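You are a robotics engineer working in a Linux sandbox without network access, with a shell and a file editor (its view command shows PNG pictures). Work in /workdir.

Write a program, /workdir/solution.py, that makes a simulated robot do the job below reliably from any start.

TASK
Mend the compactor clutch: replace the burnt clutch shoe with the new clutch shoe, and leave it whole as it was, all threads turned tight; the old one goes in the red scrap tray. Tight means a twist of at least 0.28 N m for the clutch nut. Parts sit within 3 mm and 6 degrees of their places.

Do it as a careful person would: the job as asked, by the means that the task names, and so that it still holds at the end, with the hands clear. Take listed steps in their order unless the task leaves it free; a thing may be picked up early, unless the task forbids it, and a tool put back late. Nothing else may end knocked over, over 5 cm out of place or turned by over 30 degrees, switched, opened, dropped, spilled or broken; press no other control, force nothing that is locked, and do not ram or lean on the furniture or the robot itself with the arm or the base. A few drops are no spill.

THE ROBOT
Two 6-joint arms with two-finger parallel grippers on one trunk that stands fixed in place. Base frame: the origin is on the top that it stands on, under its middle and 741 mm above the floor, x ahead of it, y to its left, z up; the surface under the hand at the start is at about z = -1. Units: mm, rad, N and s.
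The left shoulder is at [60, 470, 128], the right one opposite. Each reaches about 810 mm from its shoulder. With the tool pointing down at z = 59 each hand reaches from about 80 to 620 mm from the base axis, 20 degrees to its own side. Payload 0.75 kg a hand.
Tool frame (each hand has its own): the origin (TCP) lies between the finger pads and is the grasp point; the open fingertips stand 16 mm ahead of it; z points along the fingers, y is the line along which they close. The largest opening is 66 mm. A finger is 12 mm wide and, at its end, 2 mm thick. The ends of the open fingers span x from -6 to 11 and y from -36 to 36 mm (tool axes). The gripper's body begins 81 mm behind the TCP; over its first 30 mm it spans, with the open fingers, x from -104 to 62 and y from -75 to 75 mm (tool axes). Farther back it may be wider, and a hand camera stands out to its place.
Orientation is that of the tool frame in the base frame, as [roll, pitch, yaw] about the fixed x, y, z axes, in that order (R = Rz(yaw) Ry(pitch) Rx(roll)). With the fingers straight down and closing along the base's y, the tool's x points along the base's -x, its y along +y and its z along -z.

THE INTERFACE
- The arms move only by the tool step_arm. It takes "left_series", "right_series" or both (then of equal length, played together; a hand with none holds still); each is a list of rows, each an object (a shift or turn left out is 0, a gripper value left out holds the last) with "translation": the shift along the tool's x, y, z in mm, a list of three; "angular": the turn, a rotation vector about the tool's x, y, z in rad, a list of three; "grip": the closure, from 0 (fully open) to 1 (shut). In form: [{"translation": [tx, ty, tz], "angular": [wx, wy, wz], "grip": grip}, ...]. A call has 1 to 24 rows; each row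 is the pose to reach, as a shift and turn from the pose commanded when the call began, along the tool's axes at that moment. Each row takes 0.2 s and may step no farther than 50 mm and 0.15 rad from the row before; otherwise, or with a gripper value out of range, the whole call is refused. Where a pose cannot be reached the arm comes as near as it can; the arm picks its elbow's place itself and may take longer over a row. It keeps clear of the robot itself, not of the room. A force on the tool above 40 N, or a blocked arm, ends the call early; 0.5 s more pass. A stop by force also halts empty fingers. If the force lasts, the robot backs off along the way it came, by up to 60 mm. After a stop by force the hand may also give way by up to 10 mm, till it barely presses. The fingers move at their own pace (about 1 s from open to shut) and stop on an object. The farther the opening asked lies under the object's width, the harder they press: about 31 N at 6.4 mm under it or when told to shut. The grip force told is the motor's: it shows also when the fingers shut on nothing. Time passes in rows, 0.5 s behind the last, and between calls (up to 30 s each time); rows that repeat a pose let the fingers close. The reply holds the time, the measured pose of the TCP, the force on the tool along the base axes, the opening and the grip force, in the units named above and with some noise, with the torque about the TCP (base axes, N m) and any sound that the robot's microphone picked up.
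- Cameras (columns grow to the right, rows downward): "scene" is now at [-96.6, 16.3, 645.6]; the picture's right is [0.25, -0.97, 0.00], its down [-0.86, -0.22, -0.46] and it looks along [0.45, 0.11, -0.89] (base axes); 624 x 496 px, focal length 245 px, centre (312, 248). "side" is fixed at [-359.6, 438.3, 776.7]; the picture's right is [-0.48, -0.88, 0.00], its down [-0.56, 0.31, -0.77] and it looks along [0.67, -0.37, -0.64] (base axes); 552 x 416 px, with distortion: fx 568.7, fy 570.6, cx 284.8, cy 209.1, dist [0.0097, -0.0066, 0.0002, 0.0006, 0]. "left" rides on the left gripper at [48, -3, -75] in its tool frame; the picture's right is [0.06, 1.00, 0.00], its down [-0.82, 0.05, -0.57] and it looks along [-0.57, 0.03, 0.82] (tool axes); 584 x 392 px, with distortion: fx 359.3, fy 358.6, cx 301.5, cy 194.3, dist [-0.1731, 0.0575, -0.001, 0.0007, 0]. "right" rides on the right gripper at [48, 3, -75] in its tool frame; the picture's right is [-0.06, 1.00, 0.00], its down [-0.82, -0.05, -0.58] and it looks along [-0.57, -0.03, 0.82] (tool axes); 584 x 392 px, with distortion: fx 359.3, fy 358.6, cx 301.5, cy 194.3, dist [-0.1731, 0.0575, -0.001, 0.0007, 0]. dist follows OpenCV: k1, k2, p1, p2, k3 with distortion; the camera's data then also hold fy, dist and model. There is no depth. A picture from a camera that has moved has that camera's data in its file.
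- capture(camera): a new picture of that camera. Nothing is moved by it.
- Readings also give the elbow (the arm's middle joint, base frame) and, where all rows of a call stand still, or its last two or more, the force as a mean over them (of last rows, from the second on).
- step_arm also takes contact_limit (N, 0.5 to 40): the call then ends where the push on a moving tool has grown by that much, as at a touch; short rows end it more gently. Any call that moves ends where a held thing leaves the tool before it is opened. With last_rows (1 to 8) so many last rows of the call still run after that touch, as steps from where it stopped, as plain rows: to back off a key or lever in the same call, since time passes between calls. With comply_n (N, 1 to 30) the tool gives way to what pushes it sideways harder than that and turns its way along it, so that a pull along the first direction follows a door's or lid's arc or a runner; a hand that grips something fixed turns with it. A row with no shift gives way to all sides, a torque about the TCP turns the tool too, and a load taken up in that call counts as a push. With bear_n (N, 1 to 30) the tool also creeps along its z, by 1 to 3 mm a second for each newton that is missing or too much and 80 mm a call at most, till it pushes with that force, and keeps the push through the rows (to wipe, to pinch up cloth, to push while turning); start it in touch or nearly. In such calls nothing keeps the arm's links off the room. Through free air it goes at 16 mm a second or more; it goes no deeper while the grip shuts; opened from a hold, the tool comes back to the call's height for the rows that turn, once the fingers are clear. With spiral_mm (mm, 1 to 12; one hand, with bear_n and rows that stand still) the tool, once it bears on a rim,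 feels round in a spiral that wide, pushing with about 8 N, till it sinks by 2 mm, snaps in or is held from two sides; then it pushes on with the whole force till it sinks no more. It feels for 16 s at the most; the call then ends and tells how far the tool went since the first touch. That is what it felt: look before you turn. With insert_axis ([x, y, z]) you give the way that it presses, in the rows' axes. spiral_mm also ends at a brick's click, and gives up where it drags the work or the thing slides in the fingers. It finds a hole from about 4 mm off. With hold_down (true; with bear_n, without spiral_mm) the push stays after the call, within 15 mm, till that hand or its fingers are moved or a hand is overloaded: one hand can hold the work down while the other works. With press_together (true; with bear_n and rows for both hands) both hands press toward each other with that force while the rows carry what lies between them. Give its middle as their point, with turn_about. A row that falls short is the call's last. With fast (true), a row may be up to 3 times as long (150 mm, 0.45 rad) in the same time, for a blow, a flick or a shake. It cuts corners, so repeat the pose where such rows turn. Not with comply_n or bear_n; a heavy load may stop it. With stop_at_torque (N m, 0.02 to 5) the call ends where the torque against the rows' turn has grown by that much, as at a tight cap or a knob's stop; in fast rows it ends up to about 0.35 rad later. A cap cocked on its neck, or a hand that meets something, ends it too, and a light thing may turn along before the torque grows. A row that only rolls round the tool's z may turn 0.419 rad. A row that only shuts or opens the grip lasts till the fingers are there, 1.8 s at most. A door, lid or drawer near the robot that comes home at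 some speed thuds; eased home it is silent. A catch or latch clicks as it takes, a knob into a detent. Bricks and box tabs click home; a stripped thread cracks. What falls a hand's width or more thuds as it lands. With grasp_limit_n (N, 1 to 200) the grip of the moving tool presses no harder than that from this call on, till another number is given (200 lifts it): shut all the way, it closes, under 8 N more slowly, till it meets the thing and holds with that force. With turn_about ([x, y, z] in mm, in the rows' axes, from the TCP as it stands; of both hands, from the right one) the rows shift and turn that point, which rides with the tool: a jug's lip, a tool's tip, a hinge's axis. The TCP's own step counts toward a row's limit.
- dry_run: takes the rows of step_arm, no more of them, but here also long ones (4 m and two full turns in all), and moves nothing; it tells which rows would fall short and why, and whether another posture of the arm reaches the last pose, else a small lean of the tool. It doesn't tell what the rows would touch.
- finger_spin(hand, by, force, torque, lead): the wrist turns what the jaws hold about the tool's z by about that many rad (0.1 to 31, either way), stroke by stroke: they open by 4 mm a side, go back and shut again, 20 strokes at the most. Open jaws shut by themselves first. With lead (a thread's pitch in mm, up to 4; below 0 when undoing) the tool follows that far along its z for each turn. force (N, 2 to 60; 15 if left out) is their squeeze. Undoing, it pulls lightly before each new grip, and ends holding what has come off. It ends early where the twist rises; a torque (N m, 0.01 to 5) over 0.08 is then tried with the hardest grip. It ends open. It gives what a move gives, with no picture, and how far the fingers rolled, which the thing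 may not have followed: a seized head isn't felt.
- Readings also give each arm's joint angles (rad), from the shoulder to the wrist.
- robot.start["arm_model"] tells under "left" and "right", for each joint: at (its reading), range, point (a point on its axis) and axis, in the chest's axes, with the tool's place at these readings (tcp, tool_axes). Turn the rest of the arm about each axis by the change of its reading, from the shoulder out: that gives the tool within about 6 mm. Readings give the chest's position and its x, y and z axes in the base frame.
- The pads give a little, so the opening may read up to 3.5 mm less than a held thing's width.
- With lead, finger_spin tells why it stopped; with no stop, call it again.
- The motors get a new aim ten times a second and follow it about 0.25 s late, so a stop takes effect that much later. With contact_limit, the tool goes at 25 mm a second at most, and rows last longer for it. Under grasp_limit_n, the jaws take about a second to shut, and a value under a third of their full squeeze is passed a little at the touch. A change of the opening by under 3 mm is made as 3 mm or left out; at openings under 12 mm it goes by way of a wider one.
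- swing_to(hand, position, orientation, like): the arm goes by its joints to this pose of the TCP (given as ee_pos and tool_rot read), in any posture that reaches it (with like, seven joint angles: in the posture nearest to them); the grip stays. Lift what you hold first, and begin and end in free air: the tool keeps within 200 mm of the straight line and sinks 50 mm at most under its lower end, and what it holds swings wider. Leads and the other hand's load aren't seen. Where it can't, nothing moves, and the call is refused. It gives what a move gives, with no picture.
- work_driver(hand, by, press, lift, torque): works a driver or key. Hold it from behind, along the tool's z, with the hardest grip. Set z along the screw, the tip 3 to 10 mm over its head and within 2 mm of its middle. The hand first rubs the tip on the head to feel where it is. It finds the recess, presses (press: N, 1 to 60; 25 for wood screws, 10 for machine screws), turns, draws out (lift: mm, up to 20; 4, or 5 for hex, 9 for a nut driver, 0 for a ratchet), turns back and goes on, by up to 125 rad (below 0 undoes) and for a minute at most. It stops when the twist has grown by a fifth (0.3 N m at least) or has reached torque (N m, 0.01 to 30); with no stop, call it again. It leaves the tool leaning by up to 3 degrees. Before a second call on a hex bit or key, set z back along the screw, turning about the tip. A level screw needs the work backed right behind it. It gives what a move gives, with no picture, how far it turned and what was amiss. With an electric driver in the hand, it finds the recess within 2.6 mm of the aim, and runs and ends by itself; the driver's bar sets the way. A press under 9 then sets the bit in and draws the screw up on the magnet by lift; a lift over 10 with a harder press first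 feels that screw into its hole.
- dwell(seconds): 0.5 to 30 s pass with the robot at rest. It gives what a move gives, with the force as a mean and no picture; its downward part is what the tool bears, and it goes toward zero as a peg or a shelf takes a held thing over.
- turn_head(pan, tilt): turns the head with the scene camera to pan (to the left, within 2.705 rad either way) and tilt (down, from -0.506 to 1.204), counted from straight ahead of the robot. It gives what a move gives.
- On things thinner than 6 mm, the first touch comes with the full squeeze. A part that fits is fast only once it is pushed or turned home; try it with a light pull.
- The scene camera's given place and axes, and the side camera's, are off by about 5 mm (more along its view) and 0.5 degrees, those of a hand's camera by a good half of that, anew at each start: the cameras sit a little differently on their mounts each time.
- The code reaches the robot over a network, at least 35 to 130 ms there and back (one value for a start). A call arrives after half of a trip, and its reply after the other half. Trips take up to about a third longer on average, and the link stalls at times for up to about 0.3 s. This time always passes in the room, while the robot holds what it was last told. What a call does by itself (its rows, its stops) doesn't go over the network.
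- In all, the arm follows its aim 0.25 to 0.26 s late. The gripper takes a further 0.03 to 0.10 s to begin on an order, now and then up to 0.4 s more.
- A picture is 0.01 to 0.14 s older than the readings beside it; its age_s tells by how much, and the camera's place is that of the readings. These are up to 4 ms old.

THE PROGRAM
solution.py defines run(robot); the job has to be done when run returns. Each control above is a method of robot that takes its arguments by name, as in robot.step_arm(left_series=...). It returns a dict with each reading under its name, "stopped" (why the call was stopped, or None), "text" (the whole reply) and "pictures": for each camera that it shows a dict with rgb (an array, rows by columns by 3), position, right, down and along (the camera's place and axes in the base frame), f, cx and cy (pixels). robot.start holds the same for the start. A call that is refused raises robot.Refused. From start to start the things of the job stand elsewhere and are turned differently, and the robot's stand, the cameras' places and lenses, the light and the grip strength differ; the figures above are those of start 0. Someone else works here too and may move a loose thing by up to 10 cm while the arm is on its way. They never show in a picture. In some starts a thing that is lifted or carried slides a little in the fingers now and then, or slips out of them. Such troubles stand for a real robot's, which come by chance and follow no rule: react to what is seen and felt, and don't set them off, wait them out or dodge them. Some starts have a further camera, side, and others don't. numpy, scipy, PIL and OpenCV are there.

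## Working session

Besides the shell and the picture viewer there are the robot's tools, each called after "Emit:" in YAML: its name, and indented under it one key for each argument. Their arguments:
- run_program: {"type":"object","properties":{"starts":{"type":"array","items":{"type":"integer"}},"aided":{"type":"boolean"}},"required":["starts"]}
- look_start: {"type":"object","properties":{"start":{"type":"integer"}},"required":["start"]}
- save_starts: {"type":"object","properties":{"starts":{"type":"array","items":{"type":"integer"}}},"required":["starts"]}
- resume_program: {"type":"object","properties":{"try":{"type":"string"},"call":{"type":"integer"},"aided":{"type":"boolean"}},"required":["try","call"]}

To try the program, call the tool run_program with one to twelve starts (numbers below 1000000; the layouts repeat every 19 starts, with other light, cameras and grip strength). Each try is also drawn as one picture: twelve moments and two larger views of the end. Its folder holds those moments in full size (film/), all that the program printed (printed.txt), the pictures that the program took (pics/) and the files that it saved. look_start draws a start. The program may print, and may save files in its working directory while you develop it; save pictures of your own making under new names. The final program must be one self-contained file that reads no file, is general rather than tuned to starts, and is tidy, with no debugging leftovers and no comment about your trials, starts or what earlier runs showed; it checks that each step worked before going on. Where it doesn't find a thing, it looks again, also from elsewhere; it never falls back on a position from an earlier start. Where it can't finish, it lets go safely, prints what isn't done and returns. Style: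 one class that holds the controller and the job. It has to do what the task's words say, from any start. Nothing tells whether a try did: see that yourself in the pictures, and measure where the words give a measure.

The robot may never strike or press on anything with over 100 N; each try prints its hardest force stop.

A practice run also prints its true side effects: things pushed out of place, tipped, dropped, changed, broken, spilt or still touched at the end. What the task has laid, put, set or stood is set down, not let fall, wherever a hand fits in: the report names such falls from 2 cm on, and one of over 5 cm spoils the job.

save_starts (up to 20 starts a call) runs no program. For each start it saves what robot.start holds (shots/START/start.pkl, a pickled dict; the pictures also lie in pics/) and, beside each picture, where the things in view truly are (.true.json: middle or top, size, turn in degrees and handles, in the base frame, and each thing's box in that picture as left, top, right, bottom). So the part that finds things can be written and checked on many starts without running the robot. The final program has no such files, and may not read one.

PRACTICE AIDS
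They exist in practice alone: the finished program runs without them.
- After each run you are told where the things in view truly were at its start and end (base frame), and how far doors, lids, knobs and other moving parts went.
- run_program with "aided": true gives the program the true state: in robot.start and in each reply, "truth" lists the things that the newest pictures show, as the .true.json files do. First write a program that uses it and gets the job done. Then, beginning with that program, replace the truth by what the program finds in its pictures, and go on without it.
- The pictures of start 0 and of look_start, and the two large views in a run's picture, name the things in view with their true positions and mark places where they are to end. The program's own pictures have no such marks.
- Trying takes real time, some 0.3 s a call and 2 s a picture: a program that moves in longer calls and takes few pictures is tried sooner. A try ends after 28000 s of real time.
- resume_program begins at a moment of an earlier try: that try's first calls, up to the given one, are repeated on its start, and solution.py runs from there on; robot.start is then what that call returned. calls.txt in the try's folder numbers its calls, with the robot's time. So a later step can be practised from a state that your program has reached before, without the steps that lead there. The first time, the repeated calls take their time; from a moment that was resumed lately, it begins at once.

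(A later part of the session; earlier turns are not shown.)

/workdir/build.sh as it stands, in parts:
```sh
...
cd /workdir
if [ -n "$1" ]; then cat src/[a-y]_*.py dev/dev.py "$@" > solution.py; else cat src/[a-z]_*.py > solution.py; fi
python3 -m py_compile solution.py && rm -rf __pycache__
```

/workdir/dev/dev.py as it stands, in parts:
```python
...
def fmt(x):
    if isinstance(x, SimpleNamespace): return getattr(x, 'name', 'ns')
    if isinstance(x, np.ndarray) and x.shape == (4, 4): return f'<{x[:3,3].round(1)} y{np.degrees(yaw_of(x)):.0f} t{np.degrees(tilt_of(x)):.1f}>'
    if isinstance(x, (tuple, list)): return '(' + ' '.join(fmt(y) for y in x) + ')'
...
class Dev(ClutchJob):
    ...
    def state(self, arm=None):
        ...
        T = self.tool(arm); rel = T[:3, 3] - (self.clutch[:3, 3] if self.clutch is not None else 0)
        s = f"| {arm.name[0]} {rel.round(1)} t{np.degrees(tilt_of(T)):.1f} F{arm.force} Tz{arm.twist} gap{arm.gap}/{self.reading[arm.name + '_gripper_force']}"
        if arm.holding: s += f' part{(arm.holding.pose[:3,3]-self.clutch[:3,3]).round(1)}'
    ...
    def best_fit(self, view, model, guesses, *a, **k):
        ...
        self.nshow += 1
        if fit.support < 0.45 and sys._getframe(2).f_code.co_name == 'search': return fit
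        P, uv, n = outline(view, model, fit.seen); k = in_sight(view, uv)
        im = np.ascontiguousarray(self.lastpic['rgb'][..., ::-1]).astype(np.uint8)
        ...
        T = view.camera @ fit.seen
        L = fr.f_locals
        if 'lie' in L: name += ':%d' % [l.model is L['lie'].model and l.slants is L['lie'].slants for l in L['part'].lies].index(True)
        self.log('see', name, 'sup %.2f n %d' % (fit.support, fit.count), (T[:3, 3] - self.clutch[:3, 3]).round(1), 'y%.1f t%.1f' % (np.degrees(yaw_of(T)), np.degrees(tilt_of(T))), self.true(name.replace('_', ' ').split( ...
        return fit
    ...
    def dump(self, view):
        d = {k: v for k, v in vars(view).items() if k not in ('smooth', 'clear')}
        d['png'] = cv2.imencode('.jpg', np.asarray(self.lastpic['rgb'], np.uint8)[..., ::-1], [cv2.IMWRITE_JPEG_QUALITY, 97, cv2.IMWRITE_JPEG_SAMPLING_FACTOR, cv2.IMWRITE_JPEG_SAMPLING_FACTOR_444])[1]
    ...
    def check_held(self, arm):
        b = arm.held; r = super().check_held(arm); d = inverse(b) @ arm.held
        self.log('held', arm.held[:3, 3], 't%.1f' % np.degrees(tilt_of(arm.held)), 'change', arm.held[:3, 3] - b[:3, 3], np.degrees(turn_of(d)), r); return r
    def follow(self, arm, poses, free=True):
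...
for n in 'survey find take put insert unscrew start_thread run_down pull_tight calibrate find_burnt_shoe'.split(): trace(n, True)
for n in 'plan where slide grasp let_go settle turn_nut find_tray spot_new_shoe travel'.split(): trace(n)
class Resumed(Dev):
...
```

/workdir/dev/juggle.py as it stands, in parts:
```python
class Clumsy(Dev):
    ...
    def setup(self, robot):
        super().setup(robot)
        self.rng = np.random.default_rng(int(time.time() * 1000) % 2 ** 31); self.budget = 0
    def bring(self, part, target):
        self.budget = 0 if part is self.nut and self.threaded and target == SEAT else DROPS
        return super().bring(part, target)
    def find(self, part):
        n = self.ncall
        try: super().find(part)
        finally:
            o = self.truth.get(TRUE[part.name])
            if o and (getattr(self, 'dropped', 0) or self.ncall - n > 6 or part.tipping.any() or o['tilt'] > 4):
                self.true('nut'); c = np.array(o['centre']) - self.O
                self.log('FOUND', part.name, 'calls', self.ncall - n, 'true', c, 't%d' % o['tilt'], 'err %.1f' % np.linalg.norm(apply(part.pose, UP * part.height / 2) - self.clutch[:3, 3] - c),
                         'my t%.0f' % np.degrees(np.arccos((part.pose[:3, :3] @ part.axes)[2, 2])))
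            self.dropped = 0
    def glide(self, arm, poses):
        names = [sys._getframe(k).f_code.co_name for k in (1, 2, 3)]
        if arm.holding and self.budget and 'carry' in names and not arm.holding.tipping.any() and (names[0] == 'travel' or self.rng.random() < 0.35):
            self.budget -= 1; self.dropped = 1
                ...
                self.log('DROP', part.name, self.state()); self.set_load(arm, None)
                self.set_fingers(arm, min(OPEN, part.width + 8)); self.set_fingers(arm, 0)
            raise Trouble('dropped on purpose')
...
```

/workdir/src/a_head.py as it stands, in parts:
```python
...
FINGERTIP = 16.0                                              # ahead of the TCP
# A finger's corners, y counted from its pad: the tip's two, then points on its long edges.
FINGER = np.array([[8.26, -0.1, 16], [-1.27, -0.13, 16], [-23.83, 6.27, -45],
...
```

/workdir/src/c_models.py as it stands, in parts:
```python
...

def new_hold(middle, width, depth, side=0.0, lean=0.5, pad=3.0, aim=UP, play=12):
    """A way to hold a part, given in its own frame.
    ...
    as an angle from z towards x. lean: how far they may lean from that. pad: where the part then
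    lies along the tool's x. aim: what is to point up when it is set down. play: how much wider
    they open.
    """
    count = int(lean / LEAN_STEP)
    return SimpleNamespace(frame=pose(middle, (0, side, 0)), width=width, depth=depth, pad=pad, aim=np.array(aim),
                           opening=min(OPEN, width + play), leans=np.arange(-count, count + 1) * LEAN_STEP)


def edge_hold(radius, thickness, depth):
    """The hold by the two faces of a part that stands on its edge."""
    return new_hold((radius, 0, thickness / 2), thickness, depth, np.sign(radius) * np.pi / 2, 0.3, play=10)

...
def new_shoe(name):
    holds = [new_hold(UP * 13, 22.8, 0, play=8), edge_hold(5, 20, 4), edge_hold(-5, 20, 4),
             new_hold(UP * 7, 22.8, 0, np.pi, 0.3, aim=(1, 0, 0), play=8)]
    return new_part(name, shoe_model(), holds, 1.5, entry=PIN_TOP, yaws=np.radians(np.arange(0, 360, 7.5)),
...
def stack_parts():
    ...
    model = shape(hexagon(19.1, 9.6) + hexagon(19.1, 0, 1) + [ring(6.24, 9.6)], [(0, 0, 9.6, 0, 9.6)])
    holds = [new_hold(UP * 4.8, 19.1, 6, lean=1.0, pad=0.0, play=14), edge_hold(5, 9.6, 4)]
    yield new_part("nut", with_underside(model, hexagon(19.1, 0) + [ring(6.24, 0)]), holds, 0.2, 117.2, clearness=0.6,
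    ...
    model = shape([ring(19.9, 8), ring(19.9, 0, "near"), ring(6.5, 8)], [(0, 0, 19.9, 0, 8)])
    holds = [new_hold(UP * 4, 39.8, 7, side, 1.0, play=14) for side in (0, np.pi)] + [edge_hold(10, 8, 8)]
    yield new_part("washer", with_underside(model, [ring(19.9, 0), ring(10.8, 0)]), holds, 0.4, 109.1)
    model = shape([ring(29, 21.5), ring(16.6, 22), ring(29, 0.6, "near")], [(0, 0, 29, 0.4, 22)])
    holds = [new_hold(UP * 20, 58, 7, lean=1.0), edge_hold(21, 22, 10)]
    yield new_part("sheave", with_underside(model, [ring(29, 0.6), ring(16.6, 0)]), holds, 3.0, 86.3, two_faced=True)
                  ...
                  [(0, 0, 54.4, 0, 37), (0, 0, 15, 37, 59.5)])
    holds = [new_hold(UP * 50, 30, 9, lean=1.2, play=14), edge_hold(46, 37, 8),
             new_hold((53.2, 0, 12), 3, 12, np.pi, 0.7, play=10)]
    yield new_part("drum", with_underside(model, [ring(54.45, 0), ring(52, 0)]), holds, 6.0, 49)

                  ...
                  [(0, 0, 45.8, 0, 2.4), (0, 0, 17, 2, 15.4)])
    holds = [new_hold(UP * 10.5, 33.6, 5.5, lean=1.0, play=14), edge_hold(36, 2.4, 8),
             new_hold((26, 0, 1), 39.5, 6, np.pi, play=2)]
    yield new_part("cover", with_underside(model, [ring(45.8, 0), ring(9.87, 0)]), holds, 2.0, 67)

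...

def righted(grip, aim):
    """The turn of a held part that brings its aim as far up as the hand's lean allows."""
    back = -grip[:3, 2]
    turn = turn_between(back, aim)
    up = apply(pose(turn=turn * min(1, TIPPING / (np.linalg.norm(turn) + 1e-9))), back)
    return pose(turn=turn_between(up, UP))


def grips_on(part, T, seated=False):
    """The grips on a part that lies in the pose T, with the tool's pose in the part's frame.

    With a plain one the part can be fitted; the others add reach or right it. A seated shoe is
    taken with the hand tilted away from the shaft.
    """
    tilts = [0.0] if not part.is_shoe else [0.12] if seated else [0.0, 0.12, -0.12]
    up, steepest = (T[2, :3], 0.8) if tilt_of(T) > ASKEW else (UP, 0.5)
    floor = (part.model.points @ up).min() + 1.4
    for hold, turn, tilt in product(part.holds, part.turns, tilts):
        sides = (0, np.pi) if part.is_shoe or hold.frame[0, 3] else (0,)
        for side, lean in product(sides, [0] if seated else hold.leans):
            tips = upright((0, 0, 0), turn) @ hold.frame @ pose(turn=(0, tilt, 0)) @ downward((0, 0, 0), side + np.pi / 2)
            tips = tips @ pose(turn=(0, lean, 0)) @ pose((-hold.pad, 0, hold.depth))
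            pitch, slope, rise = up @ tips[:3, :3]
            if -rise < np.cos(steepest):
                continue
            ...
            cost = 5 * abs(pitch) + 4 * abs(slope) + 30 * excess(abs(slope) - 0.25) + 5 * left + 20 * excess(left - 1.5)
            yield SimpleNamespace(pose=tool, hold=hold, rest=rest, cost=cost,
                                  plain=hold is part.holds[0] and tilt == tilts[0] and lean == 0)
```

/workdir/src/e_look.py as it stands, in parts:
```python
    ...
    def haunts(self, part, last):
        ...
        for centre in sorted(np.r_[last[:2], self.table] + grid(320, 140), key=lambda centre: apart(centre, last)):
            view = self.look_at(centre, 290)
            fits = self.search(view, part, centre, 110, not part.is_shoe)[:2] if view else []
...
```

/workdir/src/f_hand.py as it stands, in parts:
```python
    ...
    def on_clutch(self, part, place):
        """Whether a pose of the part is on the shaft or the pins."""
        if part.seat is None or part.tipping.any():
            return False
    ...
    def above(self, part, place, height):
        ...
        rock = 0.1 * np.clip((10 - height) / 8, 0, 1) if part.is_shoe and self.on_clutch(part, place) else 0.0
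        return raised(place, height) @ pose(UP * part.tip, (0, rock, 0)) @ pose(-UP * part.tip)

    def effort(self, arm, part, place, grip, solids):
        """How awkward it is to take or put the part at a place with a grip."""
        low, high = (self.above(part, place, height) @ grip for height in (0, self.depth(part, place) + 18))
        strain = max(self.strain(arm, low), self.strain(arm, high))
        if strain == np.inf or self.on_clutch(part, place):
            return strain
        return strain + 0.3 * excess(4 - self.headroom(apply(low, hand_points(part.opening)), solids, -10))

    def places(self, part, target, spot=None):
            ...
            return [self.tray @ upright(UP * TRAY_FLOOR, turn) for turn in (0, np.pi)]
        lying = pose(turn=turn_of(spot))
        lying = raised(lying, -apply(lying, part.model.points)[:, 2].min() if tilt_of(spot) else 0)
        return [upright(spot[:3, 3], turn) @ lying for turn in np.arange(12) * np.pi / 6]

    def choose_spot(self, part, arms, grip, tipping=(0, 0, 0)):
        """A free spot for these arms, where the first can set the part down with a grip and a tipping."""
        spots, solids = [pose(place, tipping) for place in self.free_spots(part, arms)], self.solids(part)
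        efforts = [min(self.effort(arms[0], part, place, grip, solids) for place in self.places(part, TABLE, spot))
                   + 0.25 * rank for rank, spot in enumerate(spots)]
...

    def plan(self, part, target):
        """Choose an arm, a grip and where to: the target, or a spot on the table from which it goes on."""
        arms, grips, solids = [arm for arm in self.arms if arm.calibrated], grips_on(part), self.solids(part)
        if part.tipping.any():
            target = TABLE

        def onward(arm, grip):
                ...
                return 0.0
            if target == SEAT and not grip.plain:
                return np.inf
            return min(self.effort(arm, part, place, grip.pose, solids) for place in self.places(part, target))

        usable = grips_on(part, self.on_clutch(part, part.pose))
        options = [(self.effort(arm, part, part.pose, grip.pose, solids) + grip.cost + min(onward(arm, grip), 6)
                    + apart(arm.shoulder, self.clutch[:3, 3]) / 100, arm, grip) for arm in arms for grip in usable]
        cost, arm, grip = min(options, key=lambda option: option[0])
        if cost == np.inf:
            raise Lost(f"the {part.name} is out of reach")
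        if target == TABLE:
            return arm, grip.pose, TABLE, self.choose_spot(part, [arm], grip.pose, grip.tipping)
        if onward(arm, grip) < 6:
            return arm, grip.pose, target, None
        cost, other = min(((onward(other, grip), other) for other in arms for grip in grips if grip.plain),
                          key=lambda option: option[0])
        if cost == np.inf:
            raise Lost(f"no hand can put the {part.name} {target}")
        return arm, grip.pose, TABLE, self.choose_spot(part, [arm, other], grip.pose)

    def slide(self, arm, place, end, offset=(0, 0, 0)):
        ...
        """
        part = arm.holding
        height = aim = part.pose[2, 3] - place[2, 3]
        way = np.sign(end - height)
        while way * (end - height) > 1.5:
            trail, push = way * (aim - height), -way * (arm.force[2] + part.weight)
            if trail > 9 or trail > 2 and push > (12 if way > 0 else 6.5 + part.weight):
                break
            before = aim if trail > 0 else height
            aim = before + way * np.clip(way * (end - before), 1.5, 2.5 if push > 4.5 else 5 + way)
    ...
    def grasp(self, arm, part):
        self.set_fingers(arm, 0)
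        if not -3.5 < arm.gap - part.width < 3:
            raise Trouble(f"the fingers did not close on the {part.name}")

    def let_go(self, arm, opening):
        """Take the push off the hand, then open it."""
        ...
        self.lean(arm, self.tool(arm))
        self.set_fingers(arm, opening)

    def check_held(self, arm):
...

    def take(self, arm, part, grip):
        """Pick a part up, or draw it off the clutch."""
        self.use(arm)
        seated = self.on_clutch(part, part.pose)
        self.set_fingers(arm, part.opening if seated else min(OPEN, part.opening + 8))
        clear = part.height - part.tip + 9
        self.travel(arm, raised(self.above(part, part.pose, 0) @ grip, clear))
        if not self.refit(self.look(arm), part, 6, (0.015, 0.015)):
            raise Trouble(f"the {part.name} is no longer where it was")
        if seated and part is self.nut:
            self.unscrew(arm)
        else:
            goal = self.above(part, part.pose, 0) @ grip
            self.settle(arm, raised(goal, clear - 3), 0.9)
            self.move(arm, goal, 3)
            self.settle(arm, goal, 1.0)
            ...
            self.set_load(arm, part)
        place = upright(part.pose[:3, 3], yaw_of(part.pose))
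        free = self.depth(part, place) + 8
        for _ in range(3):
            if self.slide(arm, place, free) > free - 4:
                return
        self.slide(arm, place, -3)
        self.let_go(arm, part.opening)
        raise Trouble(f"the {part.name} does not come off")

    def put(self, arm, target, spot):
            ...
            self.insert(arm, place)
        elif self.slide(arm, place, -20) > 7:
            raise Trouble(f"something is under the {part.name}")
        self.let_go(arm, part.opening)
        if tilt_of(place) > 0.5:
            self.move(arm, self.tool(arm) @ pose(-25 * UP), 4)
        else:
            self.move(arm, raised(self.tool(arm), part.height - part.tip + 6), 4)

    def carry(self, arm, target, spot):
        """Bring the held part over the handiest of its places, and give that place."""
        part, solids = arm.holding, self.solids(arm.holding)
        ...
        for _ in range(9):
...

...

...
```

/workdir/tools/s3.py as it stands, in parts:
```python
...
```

View /workdir/view/a.png

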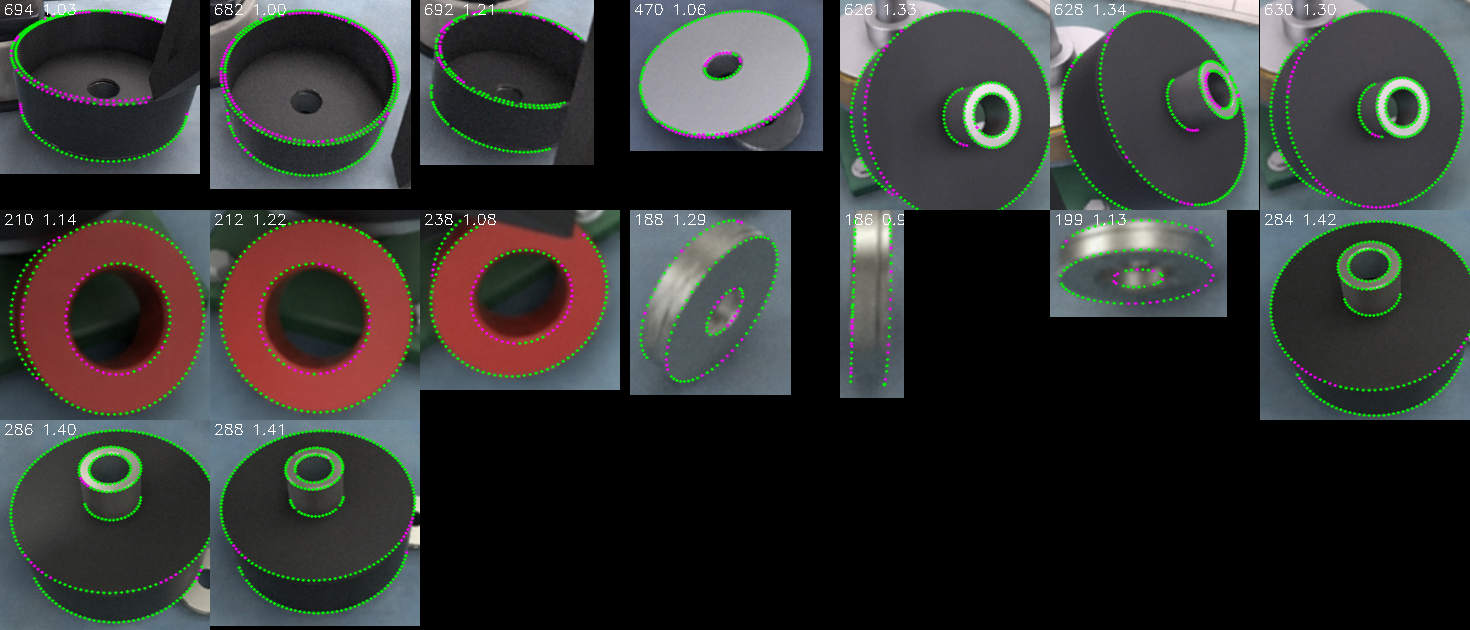

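```bash
cd /workdir && python3 - <<'E'
exec(open('tools/sub.py').read())
sub('src/c_models.py',('[ring(54.45, 0), ring(52, 0)]','[ring(54.45, 0)]'),('[ring(45.8, 0), ring(9.87, 0)]','[ring(45.8, 0), ring(10.2, 0)]'),
('''            yield SimpleNamespace(pose=tool, hold=hold, rest=rest, cost=cost,
                                  plain=hold is part.holds[0] and tilt == tilts[0] and lean == 0)
''','''            back = UP if up is UP else -tool[:3, 2]
            clear = ((part.model.points - apply(tool, UP * FINGERTIP)) @ back).max() + 6
            yield SimpleNamespace(pose=tool, clear=pose(back * clear) @ tool, hold=hold, rest=rest, cost=cost,
                                  plain=hold is part.holds[0] and tilt == tilts[0] and lean == 0)
'''),
('''    """The grips on a part that lies in the pose T, with the tool's pose in the part's frame.

    With a plain one the part can be fitted; the others add reach or right it. A seated shoe is
    taken with the hand tilted away from the shaft.
''','''    """The grips on a part that lies in the pose T. A seated shoe is taken with the hand tilted off the shaft.

    pose, clear: the tool on the part and just clear of it, in the part's frame. rest: how the part
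    is turned when it is set down. plain: whether it can be fitted with this grip; the others add
    reach or right it.
'''))
sub('src/e_look.py',('view = self.look_at(centre, 290)','view = self.look_at(centre + UP * part.height, 290)'))
sub('src/f_hand.py',
('if part.seat is None or part.tipping.any():','if part.seat is None or tilt_of(place) > 0.4:'),
('pose(UP * part.tip, (0, rock, 0)) @ pose(-UP * part.tip)','pose(pivot, (0, rock, 0)) @ pose(-pivot)'),
('        return raised(place, height) @ pose(pivot','        pivot = part.holds[0].frame[:3, 3]\n        return raised(place, height) @ pose(pivot'),
('''@ grip for height in (0, self.depth(part, place) + 18))
        strain = max(self.strain(arm, low), self.strain(arm, high))
''','''@ grip.pose for height in (0, self.depth(part, place) + 18))
        strain = max(self.strain(arm, T) for T in (low, high, place @ grip.clear))
'''),
('hand_points(part.opening)','hand_points(grip.hold.opening)'),
('''        lying = pose(turn=turn_of(spot))
        lying = raised(lying, -apply(lying, part.model.points)[:, 2].min() if tilt_of(spot) else 0)
        return [upright(spot[:3, 3], turn) @ lying for turn''','''        return [upright(spot[:3, 3], turn) @ resting(part, spot) for turn'''),
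('''    def choose_spot(self, part, arms, grip, tipping=(0, 0, 0)):
        """A free spot for these arms, where the first can set the part down with a grip and a tipping."""
        spots, solids = [pose(place, tipping) for place in self.free_spots(part, arms)], self.solids(part)
''','''    def choose_spot(self, part, arms, grip):
        """A free spot for these arms, where the first can set the part down with a grip."""
        radius, solids = part.radius + 20 * np.sin(tilt_of(grip.rest)), self.solids(part)
        spots = [pose(place) @ grip.rest for place in self.free_spots(part, arms, radius)]
'''),
('''    def plan(self, part, target):
        """Choose an arm, a grip and where to: the target, or a spot on the table from which it goes on."""
        arms, grips, solids = [arm for arm in self.arms if arm.calibrated], grips_on(part), self.solids(part)
        if part.tipping.any():
            target = TABLE
''','''    def plan(self, part, target, tried=()):
        """Choose an arm, a grip and where to: the target, or a spot on the table from which it goes on.

        The tool's poses that were tried before count as worse.
        """
        arms, solids = [arm for arm in self.arms if arm.calibrated], self.solids(part)
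'''),
('            if target == SEAT and not grip.plain:\n','            if tilt_of(grip.rest) > ASKEW or target == SEAT and not grip.plain:\n'),
('''place, grip.pose, solids) for place in self.places(part, target))

        usable = grips_on(part, self.on_clutch(part, part.pose))
        options = [(self.effort(arm, part, part.pose, grip.pose, solids) + grip.cost + min(onward(arm, grip), 6)
                    + apart(arm.shoulder, self.clutch[:3, 3]) / 100, arm, grip) for arm in arms for grip in usable]
        cost, arm, grip = min(options, key=lambda option: option[0])
        if cost == np.inf:
''','''place, grip, solids) for place in self.places(part, target))

        def cost(arm, grip):
            tries = sum(np.abs(twist_of(inverse(T) @ part.pose @ grip.pose) * np.repeat([1, 30], 3)).max() < 12 for T in tried)
            return (self.effort(arm, part, part.pose, grip, solids) + grip.cost + min(onward(arm, grip), 6)
                    + 1.5 * tries + apart(arm.shoulder, self.clutch[:3, 3]) / 100)

        grips = grips_on(part, part.pose, self.on_clutch(part, part.pose))
        arm, grip = min(product(arms, grips), key=lambda option: cost(*option), default=(None, None))
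        if not arm or cost(arm, grip) == np.inf:
'''),
('''            return arm, grip.pose, TABLE, self.choose_spot(part, [arm], grip.pose, grip.tipping)
        if onward(arm, grip) < 6:
            return arm, grip.pose, target, None
        cost, other = min(((onward(other, grip), other) for other in arms for grip in grips if grip.plain),
                          key=lambda option: option[0])
        if cost == np.inf:
            raise Lost(f"no hand can put the {part.name} {target}")
        return arm, grip.pose, TABLE, self.choose_spot(part, [arm, other], grip.pose)
''','''            return arm, grip, TABLE, self.choose_spot(part, [arm], grip)
        if onward(arm, grip) < 6:
            return arm, grip, target, None
        plain = [grip for grip in grips_on(part, np.eye(4)) if grip.plain]
        sequel = min(product(arms, plain), key=lambda option: onward(*option))
        if onward(*sequel) == np.inf:
            raise Lost(f"no hand can put the {part.name} {target}")
        return arm, grip, TABLE, self.choose_spot(part, [arm, sequel[0]], grip)
'''),
('arm.gap - part.width < 3','arm.gap - arm.grip.hold.width < 3'),
('''    def let_go(self, arm, opening):''','''    def let_go(self, arm):'''),
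('        self.set_fingers(arm, opening)\n','        self.set_fingers(arm, max(arm.grip.hold.opening, arm.gap + 6))\n'),
('''        self.set_fingers(arm, part.opening if seated else min(OPEN, part.opening + 8))
        clear = part.height - part.tip + 9
        self.travel(arm, raised(self.above(part, part.pose, 0) @ grip, clear))
        if not self.refit(self.look(arm), part, 6, (0.015, 0.015)):
''','''        self.set_fingers(arm, grip.hold.opening + (0 if seated else 8))
        self.travel(arm, self.poised(part, grip, 3))
        if not self.refit(self.look(arm), part, 6, (0.015, 0.015)) and tilt_of(part.pose) < 0.4:
'''),
('''        seated = self.on_clutch(part, part.pose)
        self.set_f''','''        arm.grip, seated = grip, self.on_clutch(part, part.pose)
        self.set_f'''),
('''            goal = self.above(part, part.pose, 0) @ grip
            self.settle(arm, raised(goal, clear - 3), 0.9)
''','''            goal = self.above(part, part.pose, 0) @ grip.pose
            self.settle(arm, self.poised(part, grip, 0), 0.9)
'''),
('''        place = upright(part.pose[:3, 3], yaw_of(part.pose))
        free = self.depth(part, place) + 8
        for _ in range(3):
            if self.slide(arm, place, free) > free - 4:
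                return
        self.slide(arm, place, -3)
        self.let_go(arm, part.opening)
        raise Trouble(f"the {part.name} does not come off")
''','''        self.lift(arm)

    def lift(self, arm):
        """Raise the held part till it is free."""
        part = arm.holding
        place = upright(part.pose[:3, 3], yaw_of(part.pose)) if self.on_clutch(part, part.pose) else part.pose
        free = self.depth(part, place) + 8
        for _ in range(3):
            if self.slide(arm, place, free) > free - 4:
                return
        self.slide(arm, place, -3)
        self.let_go(arm)
        raise Trouble(f"the {part.name} does not come off")
'''),
('''    def take(self, arm, part, grip):''','''    def poised(self, part, grip, height):
        """The tool's pose at a height over where it is just clear of the part."""
        way = (part.pose @ (grip.clear - grip.pose))[:3, 3]
        return pose(way + UP * height) @ self.above(part, part.pose, 0) @ grip.pose

    def take(self, arm, part, grip):'''),
('''        elif self.slide(arm, place, -20) > 7:
            raise Trouble(f"something is under the {part.name}")
        self.let_go(arm, part.opening)
        if tilt_of(place) > 0.5:
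            self.move(arm, self.tool(arm) @ pose(-25 * UP), 4)
        else:
            self.move(arm, raised(self.tool(arm), part.height - part.tip + 6), 4)
''','''        elif self.slide(arm, place, -20) > 7 and arm.grip.plain:
            raise Trouble(f"something is under the {part.name}")
        self.let_go(arm)
        self.move(arm, pose((place @ (arm.grip.clear - arm.grip.pose))[:3, 3]) @ self.tool(arm), 4)
'''),
('''        place = min(self.places(part, target, spot),
                    key=lambda place: self.effort(arm, part, place, inverse(arm.held), solids))
''','''        grip = self.present_grip(arm)
        place = min(self.places(part, target, spot), key=lambda place: self.effort(arm, part, place, grip, solids))
'''),
('if not part.is_shoe and not part.tipping.any():','if not part.is_shoe and tilt_of(place) < 0.01:'),
('''    def carry(self''','''    def present_grip(self, arm):
        """The arm's grip, as the part sits in the fingers now."""
        tool = inverse(arm.held)
        return varied(arm.grip, pose=tool, clear=tool @ inverse(arm.grip.pose) @ arm.grip.clear)

    def carry(self'''),
('''        reason = "it did not stay"
''','''        reason, tried = "it did not stay", []
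'''),
('''self.plan(part, target)
                self.take''','''self.plan(part, target, tried)
                tried.append(part.pose @ grip.pose)
                self.take'''),
('''            part = arm.holding
            place = upright(part.pose[:3, 3], yaw_of(part.pose))
            free = self.depth(part, place) + 8
            if self.slide(arm, place, free) > free - 4:
                self.put(arm, TABLE, self.choose_spot(part, [arm], inverse(arm.held)))
            else:
                self.let_go(arm, part.opening)
''','''            self.lift(arm)
            self.put(arm, TABLE, self.choose_spot(arm.holding, [arm], self.present_grip(arm)))
'''),
('self.let_go(arm, min(OPEN, max(arm.gap + 10, 30)))','self.let_go(arm)'),
('+ nut.tip + FINGERTIP','+ TIP_ROOM + FINGERTIP'),
('''            self.let_go(arm, nut.opening)
''','''            self.let_go(arm)
'''),
('''                arm, grip, _, _ = self.plan(nut, SEAT)
                self.use(arm)
                self.set_fingers(arm, nut.opening)
                self.travel(arm, raised(nut.pose @ grip, 17))
''','''                arm, grip, _, _ = self.plan(nut, SEAT)
                self.approach(arm, nut, grip)
'''),
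('''    def take(self, arm, part, grip):
        """Pick a part up, or draw it off the clutch."""
        self.use(arm)
        arm.grip, seated = grip, self.on_clutch(part, part.pose)
        self.set_fingers(arm, grip.hold.opening + (0 if seated else 8))
        self.travel(arm, self.poised(part, grip, 3))
''','''    def approach(self, arm, part, grip):
        self.use(arm)
        arm.grip = grip
        self.set_fingers(arm, grip.hold.opening + (0 if self.on_clutch(part, part.pose) else 8))
        self.travel(arm, self.poised(part, grip, 3))

    def take(self, arm, part, grip):
        """Pick a part up, or draw it off the clutch."""
        self.approach(arm, part, grip)
'''),
('        if seated and part is self.nut:','        if part is self.nut and self.on_clutch(part, part.pose):'),
)
s=open('src/f_hand.py').read().replace('self.let_go(arm, self.nut.opening)','self.let_go(arm)'); open('src/f_hand.py','w').write(s)
sub('src/c_models.py',('.min() + 1.4','.min() + TIP_ROOM'))
sub('src/a_head.py',("# A finger's corners","TIP_ROOM = 1.4                                                # left under the fingertips\n# A finger's corners"))
sub('dev/dev.py',('''        if 'lie' in L: name += ':%d' % [l.model is L['lie'].model and l.slants is L['lie'].slants for l in L['part'].lies].index(True)
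''',''),
("        if fit.support < 0.45 and sys._getframe(2).f_code.co_name == 'search': return fit\n","        if 'search' in [sys._getframe(n).f_code.co_name for n in (2, 3)]: return fit\n        return self.show(view, model, fit, name)\n    def search(self, view, part, *a):\n        fits = super().search(view, part, *a)\n        if fits: self.nshow += 1; self.show(view, part.model, fits[0], part.name.replace(' ', '_') + (':any' if a[2:] == (True,) else ':up'))\n        else: self.log('see none')\n        return fits\n    def show(self, view, model, fit, name):\n"),
("        L = fr.f_locals\n",""),
("t{np.degrees(tilt_of(T)):.1f} F","t{180-np.degrees(tilt_of(T)):.1f} F"),("'t%.1f' % np.degrees(tilt_of(arm.held))","'t%.1f' % (180-np.degrees(tilt_of(arm.held)))"),
("    if isinstance(x, SimpleNamespace): return getattr(x, 'name', 'ns')\n","    if isinstance(x, SimpleNamespace): return getattr(x, 'name', 0) or (f'grip(w{x.hold.width} back{-x.pose[:3,2].round(2)} rest{np.degrees(tilt_of(x.rest)):.0f} c{x.cost:.1f})' if hasattr(x, 'hold') else 'ns')\n"),
("if k not in ('smooth', 'clear')}","if k not in ('smooth', 'clear', 'field')}"),
("find_tray spot_new_shoe travel","find_tray spot_new_shoe changes travel"),
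(", self.true(name.replace('_', ' ').split(':')[0]))",")"))
E
./build.sh; python3 -m pyflakes solution.py 2>/dev/null; grep -n "\.tip\b\|part\.opening\|nut\.opening\|part\.width\|tipping" solution.py
cat > tools/g2.py <<'E'
exec(open('/workdir/tools/lib.py').read())
j=job()
for p in j.stack+[j.fresh]:
  for ax,tl in [(0,t) for t in (0,20,47,90,120,155,180)]+[(1,t) for t in (30,50,90,-90,135)]*p.is_shoe:
    T=resting(p,pose(turn=np.eye(3)[ax]*np.radians(tl))); t0=time.time(); G=list(grips_on(p,T))
    if not G: print(p.name,ax,tl,'none'); continue
    g=min(G,key=lambda g:g.cost)
    print(p.name,ax,tl,len(G),'w',g.hold.width,'c%.1f'%g.cost,'lean %.0f rest %.0f'%(180-np.degrees(tilt_of(T@g.pose)),np.degrees(tilt_of(g.rest))),'tip',apply(T@g.pose,UP*16).round(1),'clear %.0f'%np.linalg.norm(g.clear-g.pose),g.plain)
E
python3 tools/g2.py
```

```text
nut 0 0 30 w 19.1 c0.0 lean 0 rest 0 tip [0.  0.  1.4] clear 14 True
nut 0 20 42 w 19.1 c0.5 lean 5 rest 0 tip [-0.  -0.5  2. ] clear 21 False
nut 0 47 28 w 19.1 c0.3 lean 3 rest 0 tip [-0.  -0.4  4.6] clear 23 False
nut 0 90 14 w 19.1 c3.2 lean 40 rest 0 tip [-0.   3.8  6.7] clear 22 False
nut 0 120 8 w 9.6 c13.8 lean 34 rest 34 tip [-1.6 -0.7 12.3] clear 15 False
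nut 0 155 none
nut 0 180 none
washer 0 0 60 w 39.8 c0.0 lean 0 rest 0 tip [0.  3.  1.4] clear 13 True
washer 0 20 84 w 39.8 c0.5 lean 5 rest 0 tip [-0.   2.4  3.3] clear 25 False
washer 0 47 50 w 39.8 c0.3 lean 3 rest 0 tip [-0.   2.6 10.1] clear 31 False
washer 0 90 22 w 8 c3.0 lean 0 rest 34 tip [-3.   0.  21.9] clear 24 False
washer 0 120 32 w 39.8 c7.3 lean 10 rest 74 tip [-0.  -4.1 12.8] clear 31 False
washer 0 155 78 w 39.8 c8.6 lean 25 rest 74 tip [-0.   0.3  4.4] clear 31 False
washer 0 180 84 w 39.8 c10.7 lean 38 rest 86 tip [-0.  -6.7  6.5] clear 23 False
sheave 0 0 60 w 58 c0.0 lean 0 rest 0 tip [ 0.  3. 13.] clear 15 True
sheave 0 20 84 w 58 c0.5 lean 5 rest 0 tip [-0.  -0.7 20.9] clear 27 False
sheave 0 47 50 w 58 c0.3 lean 3 rest 0 tip [-0.  -4.  27.3] clear 36 False
sheave 0 90 20 w 22 c3.0 lean 0 rest 34 tip [-3.  0. 40.] clear 24 False
sheave 0 120 14 w 22 c12.5 lean 30 rest 34 tip [-3.  -5.5 39.9] clear 24 False
sheave 0 155 none
sheave 0 180 none
drum 0 0 60 w 30 c0.0 lean 0 rest 0 tip [ 0.  3. 41.] clear 25 True
drum 0 20 86 w 30 c0.5 lean 5 rest 0 tip [-0.  -4.7 56.4] clear 30 False
drum 0 47 56 w 30 c0.3 lean 3 rest 0 tip [ -0.  -12.3  64.8] clear 49 False
drum 0 90 26 w 30 c2.9 lean 27 rest 7 tip [ -0.  -13.4  47.8] clear 58 False
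drum 0 120 38 w 3 c9.5 lean 22 rest 86 tip [53.2  8.1 49.6] clear 61 False
drum 0 155 136 w 3 c8.7 lean 13 rest 86 tip [53.2  7.3 37.2] clear 61 False
drum 0 180 168 w 3 c10.7 lean 38 rest 86 tip [53.2 -9.7 40.1] clear 61 False
cover 0 0 60 w 33.6 c0.0 lean 0 rest 0 tip [0. 3. 5.] clear 17 True
cover 0 20 84 w 33.6 c0.5 lean 5 rest 0 tip [ 0.   1.6 19.8] clear 23 False
cover 0 47 50 w 33.6 c0.3 lean 3 rest 0 tip [-0.   0.7 35. ] clear 42 False
cover 0 90 20 w 2.4 c3.0 lean 0 rest 34 tip [-3.   6.7 73.8] clear 24 False
cover 0 120 26 w 2.4 c12.5 lean 30 rest 34 tip [-3.  -8.2 64.4] clear 24 False
cover 0 155 108 w 39.5 c13.1 lean 0 rest 99 tip [26.  -0.1 14.5] clear 32 False
cover 0 180 120 w 39.5 c15.2 lean 25 rest 99 tip [26.  -0.2  8. ] clear 32 False
new shoe 0 0 30 w 22.8 c0.0 lean 0 rest 0 tip [ 0.  3. 13.] clear 13 True
new shoe 0 20 30 w 22.8 c0.5 lean 5 rest 0 tip [ 0.   2.  24.9] clear 28 False
new shoe 0 47 12 w 22.8 c1.9 lean 22 rest 0 tip [ 0.   0.6 37.6] clear 28 False
new shoe 0 90 none
new shoe 0 120 none
new shoe 0 155 18 w 22.8 c3.9 lean 14 rest 117 tip [-0.1 -1.7 28.4] clear 20 False
new shoe 0 180 18 w 22.8 c2.8 lean 7 rest 117 tip [-0. -3. 13.] clear 14 False
new shoe 1 30 30 w 22.8 c5.9 lean 23 rest 0 tip [ 1.5  3.  17.1] clear 14 False
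new shoe 1 50 18 w 20 c13.4 lean 33 rest 27 tip [-1.   3.  15.8] clear 17 False
new shoe 1 90 18 w 20 c2.8 lean 7 rest 27 tip [-0.5  3.  12.6] clear 17 False
new shoe 1 -90 18 w 20 c2.8 lean 7 rest 27 tip [ 0.5  3.  12.1] clear 18 False
new shoe 1 135 16 w 20 c17.1 lean 38 rest 41 tip [ 1.1  3.  15.6] clear 17 False
```

```bash
cd /workdir && python3 - <<'E'
exec(open('tools/sub.py').read())
sub('src/c_models.py',
('side=0.0, lean=0.5, pad=3.0, aim=UP, play=12):','side=0.0, lean=1.0, pad=3.0, aim=UP, tipping=TIPPING, play=14):'),
('''aim: what is to point up when it is set down. play: how much wider
    they open.''','''aim: what is to point up when it is set down. tipping: how far the
    hand may lean for that. play: how much wider the fingers open.'''),
('''aim=np.array(aim),
                           opening=min(OPEN, width + play), leans=np.arange(-count, count + 1) * LEAN_STEP)''','''aim=np.array(aim),
                           tipping=tipping, opening=min(OPEN, width + play),
                           leans=np.arange(-count, count + 1) * LEAN_STEP)'''),
('np.pi / 2, 0.3, play=10)','np.pi / 2, play=10)'),('np.pi, 0.3, aim','np.pi, aim'),
('6, lean=1.0, pad=0.0, play=14)','6, pad=0.0)'),('7, side, 1.0, play=14)','7, side)'),('58, 7, lean=1.0)','58, 7)'),('lean=1.2, play=14)','lean=1.2)'),
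('np.pi, 0.7, play=10)','np.pi, play=10)'),('5.5, lean=1.0, play=14)','5.5)'),
('39.5, 6, np.pi, play=2)','39.5, 3.5, np.pi, 0.7, tipping=1.15, play=0)'),
('''def righted(grip, aim):
    """The turn of a held part that brings its aim as far up as the hand's lean allows."""
    back = -grip[:3, 2]
    turn = turn_between(back, aim)
    up = apply(pose(turn=turn * min(1, TIPPING / (np.linalg.norm(turn) + 1e-9))), back)
    return pose(turn=turn_between(up, UP))
''','''def new_grip(part, hold, tool, up, plain):
    """A grip on a part; the tool's pose and the way up are given in the part's frame.

    clear: the tool's pose when it is just clear of the part. rest: the part's pose when it is set
    down as upright as the hand can. plain: whether it can be fitted so; other grips add reach or
    right it.
    """
    back = -tool[:3, 2]
    turn = turn_between(back, hold.aim)
    left = excess(np.linalg.norm(turn) - hold.tipping)                  # this much it has to topple by itself
    top = apply(pose(turn=-turn * left / (left + hold.tipping)), hold.aim)
    rest = resting(part, pose(turn=turn_between(top, UP)))
    sunk = excess(-apply(rest @ tool, hand_points(hold.width))[:, 2].min())
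    pitch, slope, _ = np.abs(up @ tool[:3, :3])
    cost = 5 * pitch + 4 * slope + 30 * excess(slope - 0.25) + 5 * left + 20 * excess(left - 1.5) + 0.2 * sunk
    way = UP if up is UP else back
    length = ((part.model.points - apply(tool, UP * FINGERTIP)) @ way).max() + 6
    return SimpleNamespace(pose=tool, clear=pose(way * length) @ tool, hold=hold, rest=rest, cost=cost, plain=plain)
'''))
s=open('src/c_models.py').read()
s=s[:s.index('def grips_on(')]+'''def grips_on(part, T, seated=False):
    """The grips on a part that lies in the pose T. A seated shoe is taken with the hand tilted off the shaft."""
    tilts = [0.0] if not part.is_shoe else [0.12] if seated else [0.0, 0.12, -0.12]
    up, steepest = (T[2, :3], 0.8) if tilt_of(T) > ASKEW else (UP, 0.5)
    floor = (part.model.points @ up).min() + TIP_ROOM
    for hold, turn, tilt in product(part.holds, part.turns, tilts):
        frame = upright((0, 0, 0), turn) @ hold.frame @ pose(turn=(0, tilt, 0))
        sides = (1, -1) if part.is_shoe or hold.frame[0, 3] else (1,)
        for side, lean in product(sides, [0] if seated else hold.leans):
            tool = frame @ downward((0, 0, 0), side * np.pi / 2) @ pose(turn=(0, lean, 0))
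            tool = tool @ pose((-hold.pad, 0, hold.depth - FINGERTIP))
            if -up @ tool[:3, 2] > np.cos(steepest):
                tips = apply(tool, [(x, y * hold.width, FINGERTIP) for x in FINGER[:2, 0] for y in (0.5, -0.5)])
                tool = pose(up * excess(floor - (tips @ up).min())) @ tool
                yield new_grip(part, hold, tool, up, hold is part.holds[0] and tilt == tilts[0] and lean == 0)
'''
open('src/c_models.py','w').write(s)
sub('src/f_hand.py',('tilt_of(arm.held) > 0.12','tilt_of(arm.held) < np.pi - 0.12'))
s=open('dev/juggle.py').read()
a=s.index('    def find('); b=s.index('    def glide')
s=s[:a]+'''    def find(self, part):
        n = self.ncall
        try: super().find(part)
        finally:
            if getattr(self, 'dropped', 0) or self.ncall - n > 6 or tilt_of(part.pose) > 0.08:
                self.truth.pop(TRUE[part.name], 0); k = self.ncall - n; self.overview(); o = self.truth.get(TRUE[part.name])
                m = middle_of(part, part.pose) - self.clutch[:3, 3]
                self.log('FOUND', part.name, 'calls', k, m.round(), 't%.0f' % np.degrees(tilt_of(part.pose)), *(['true t%d' % o['tilt'], 'err %.1f' % np.linalg.norm(m + self.O - o['centre'])] if o else []))
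            self.dropped = 0
'''+s[b:]
s=s.replace('not arm.holding.tipping.any()','tilt_of(arm.grip.rest) < 0.1').replace('part.width + 8','arm.grip.hold.width + 8').replace('self.budget = 0\n',"self.budget = 0; self.true('drum')\n",1)
open('dev/juggle.py','w').write(s)
s=open('tools/s3.py').read()
a=s.index('    t=time.time(); fits'); b=s.index('    return run,call')
s=s[:a]+'''    t=time.time(); fits=j.search(v,p,j.clutch[:3,3]+P+UP*p.height/2+[12,-9,0],40,len(sys.argv)>2); t=time.time()-t
    D=lambda f:np.linalg.norm(middle_of(p,f.pose)-UP*p.height/2-j.clutch[:3,3]-P); K=lambda f:int(np.degrees(tilt_of(f.pose)))
    good=[f for f in fits if D(f)<4 and K(f)<5]; bad=[f for f in fits if not(D(f)<4 and K(f)<5)]
'''+s[b:]
open('tools/s3.py','w').write(s.replace('if not x[7]:','if not x[7] or x[3]<1:'))
E
python3 tools/g2.py | awk '$2==0 && ($3==180||$3==90)' | cut -c1-100; python3 tools/s3.py '031_*'
```

```text
nut 0 90 30 w 9.6 c3.4 lean 5 rest 34 tip [-5.2  0.  10.1] clear 16 False
nut 0 180 none
washer 0 90 58 w 8 c3.0 lean 0 rest 34 tip [-3.   0.  21.9] clear 24 False
washer 0 180 84 w 39.8 c10.7 lean 38 rest 86 tip [-0.   1.9  2.2] clear 24 False
sheave 0 90 56 w 22 c3.0 lean 0 rest 34 tip [-3.  0. 40.] clear 24 False
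sheave 0 180 none
drum 0 90 66 w 30 c2.9 lean 27 rest 7 tip [ -0.  -13.4  47.8] clear 58 False
drum 0 180 168 w 3 c10.7 lean 38 rest 86 tip [53.2  5.  36.4] clear 61 False
cover 0 90 56 w 2.4 c3.0 lean 0 rest 34 tip [-3.   6.7 73.8] clear 24 False
cover 0 180 168 w 39.5 c9.7 lean 38 rest 76 tip [26.  -0.2 10.1] clear 38 False
burnt shoe 27 good [0.   0.   0.   1.21] bad [1.46 1.42 1.31 0.75] t 1.1
cover 38 good [0.   0.   0.   1.24] bad [1.38 1.35 1.33 0.  ] t 0.7
drum 37 good [0.   0.   1.24 1.36] bad [1.36 0.59 0.58 0.  ] t 0.9
new shoe 21 good [0.  0.  0.  1.4] bad [1.47 1.44 1.43 0.78] t 1.1
nut 36 good [0.  0.  0.  1.5] bad [1.65 1.61 1.58 1.2 ] t 0.6
sheave 37 good [1.22 1.24 1.27 1.36] bad [0.56 0.52 0.   0.  ] t 0.5
washer 36 good [0.   0.   0.   1.31] bad [1.45 1.42 1.21 0.65] t 0.3
('031_start29', 124, 'nut') 0.00 bad 1.45 lie0 d6 oldsup 0.57 False
('031_start29', 401, 'new shoe') 0.00 bad 1.44 lie0 d7 oldsup 0.64 False
('031_start29', 633, 'nut') 0.00 bad 1.54 lie0 d5 oldsup 0.6 False
('031_start30', 108, 'nut') 0.00 bad 1.40 lie0 d4 oldsup 0.63 False
('031_start30', 318, 'burnt shoe') 0.00 bad 0.00 lie0 d0 oldsup 0.84 False
('031_start30', 349, 'burnt shoe') 0.00 bad 1.42 lie0 d8 oldsup 0.65 False
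('031_start30', 421, 'cover') 0.00 bad 1.26 lie0 d5 oldsup 0.52 False
('031_start30', 591, 'nut') 0.00 bad 1.45 lie0 d8 oldsup 0.49 False
('031_start31', 132, 'nut') 0.00 bad 1.56 lie0 d9 oldsup 0.53 False
('031_start31', 366, 'burnt shoe') 0.79 bad 1.21 lie0 d5 oldsup 0.5 False
('031_start31', 369, 'new shoe') 0.00 bad 1.43 lie1 d8 oldsup 0.46 False
('031_start31', 457, 'drum') 0.00 bad 0.52 lie1 d12 oldsup 0.45 False
('031_start32', 122, 'nut') 0.00 bad 1.53 lie0 d10 oldsup 0.49 False
('031_start32', 266, 'cover') 0.00 bad 1.33 lie0 d4 oldsup 0.88 False
('031_start32', 342, 'burnt shoe') 0.00 bad 1.31 lie0 d9 oldsup 0.49 False
('031_start32', 536, 'nut') 0.00 bad 1.58 lie0 d4 oldsup 0.51 False
('031_start34', 95, 'nut') 0.00 bad 1.61 lie0 d5 oldsup 0.53 False
('031_start34', 207, 'drum') 0.00 bad 1.36 lie0 d5 oldsup 0.48 False
('031_start34', 245, 'cover') 0.00 bad 1.24 lie0 d8 oldsup 0.67 False
('031_start34', 319, 'burnt shoe') 0.00 bad 1.26 lie0 d9 oldsup 0.5 False
('031_start34', 323, 'new shoe') 0.00 bad 1.47 lie0 d11 oldsup 0.55 False
('031_start34', 390, 'cover') 0.00 bad 1.26 lie0 d5 oldsup 0.46 False
('031_start34', 544, 'nut') 0.00 bad 1.65 lie0 d7 oldsup 0.47 False
('031_start35', 114, 'nut') 0.00 bad 1.58 lie0 d6 oldsup 0.49 False
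('031_start35', 148, 'washer') 0.00 bad 1.19 lie0 d9 oldsup 0.5 False
('031_start35', 300, 'burnt shoe') 0.00 bad 1.17 lie1 d9 oldsup 0.49 False
('031_start35', 471, 'washer') 0.00 bad 1.21 lie0 d4 oldsup 0.47 False
('031_start36', 115, 'nut') 0.00 bad 1.52 lie0 d8 oldsup 0.46 False
('031_start36', 146, 'washer') 0.00 bad 1.45 lie0 d4 oldsup 0.52 False
('031_start36', 266, 'cover') 0.00 bad 1.26 lie0 d5 oldsup 0.52 False
('031_start36', 370, 'burnt shoe') 0.00 bad 1.28 lie0 d11 oldsup 0.45 False
('031_start36', 553, 'washer') 0.00 bad 1.42 lie0 d4 oldsup 0.54 False
('031_start36', 589, 'nut') 0.00 bad 1.50 lie0 d15 oldsup 0.53 False
('031_start37', 113, 'nut') 0.00 bad 1.56 lie0 d5 oldsup 0.58 False
('031_start37', 288, 'cover') 0.00 bad 1.38 lie0 d11 oldsup 0.49 False
('031_start37', 330, 'burnt shoe') 0.77 bad 1.46 lie0 d8 oldsup 0.48 False
('031_start37', 404, 'cover') 0.00 bad 1.35 lie0 d11 oldsup 0.46 False
('031_start46', 126, 'nut') 0.00 bad 1.51 lie0 d5 oldsup 0.49 False
('031_start46', 320, 'burnt shoe') 0.75 bad 1.29 lie0 d9 oldsup 0.52 False
('031_start46', 524, 'nut') 0.76 bad 1.52 lie0 d5 oldsup 0.59 False
```

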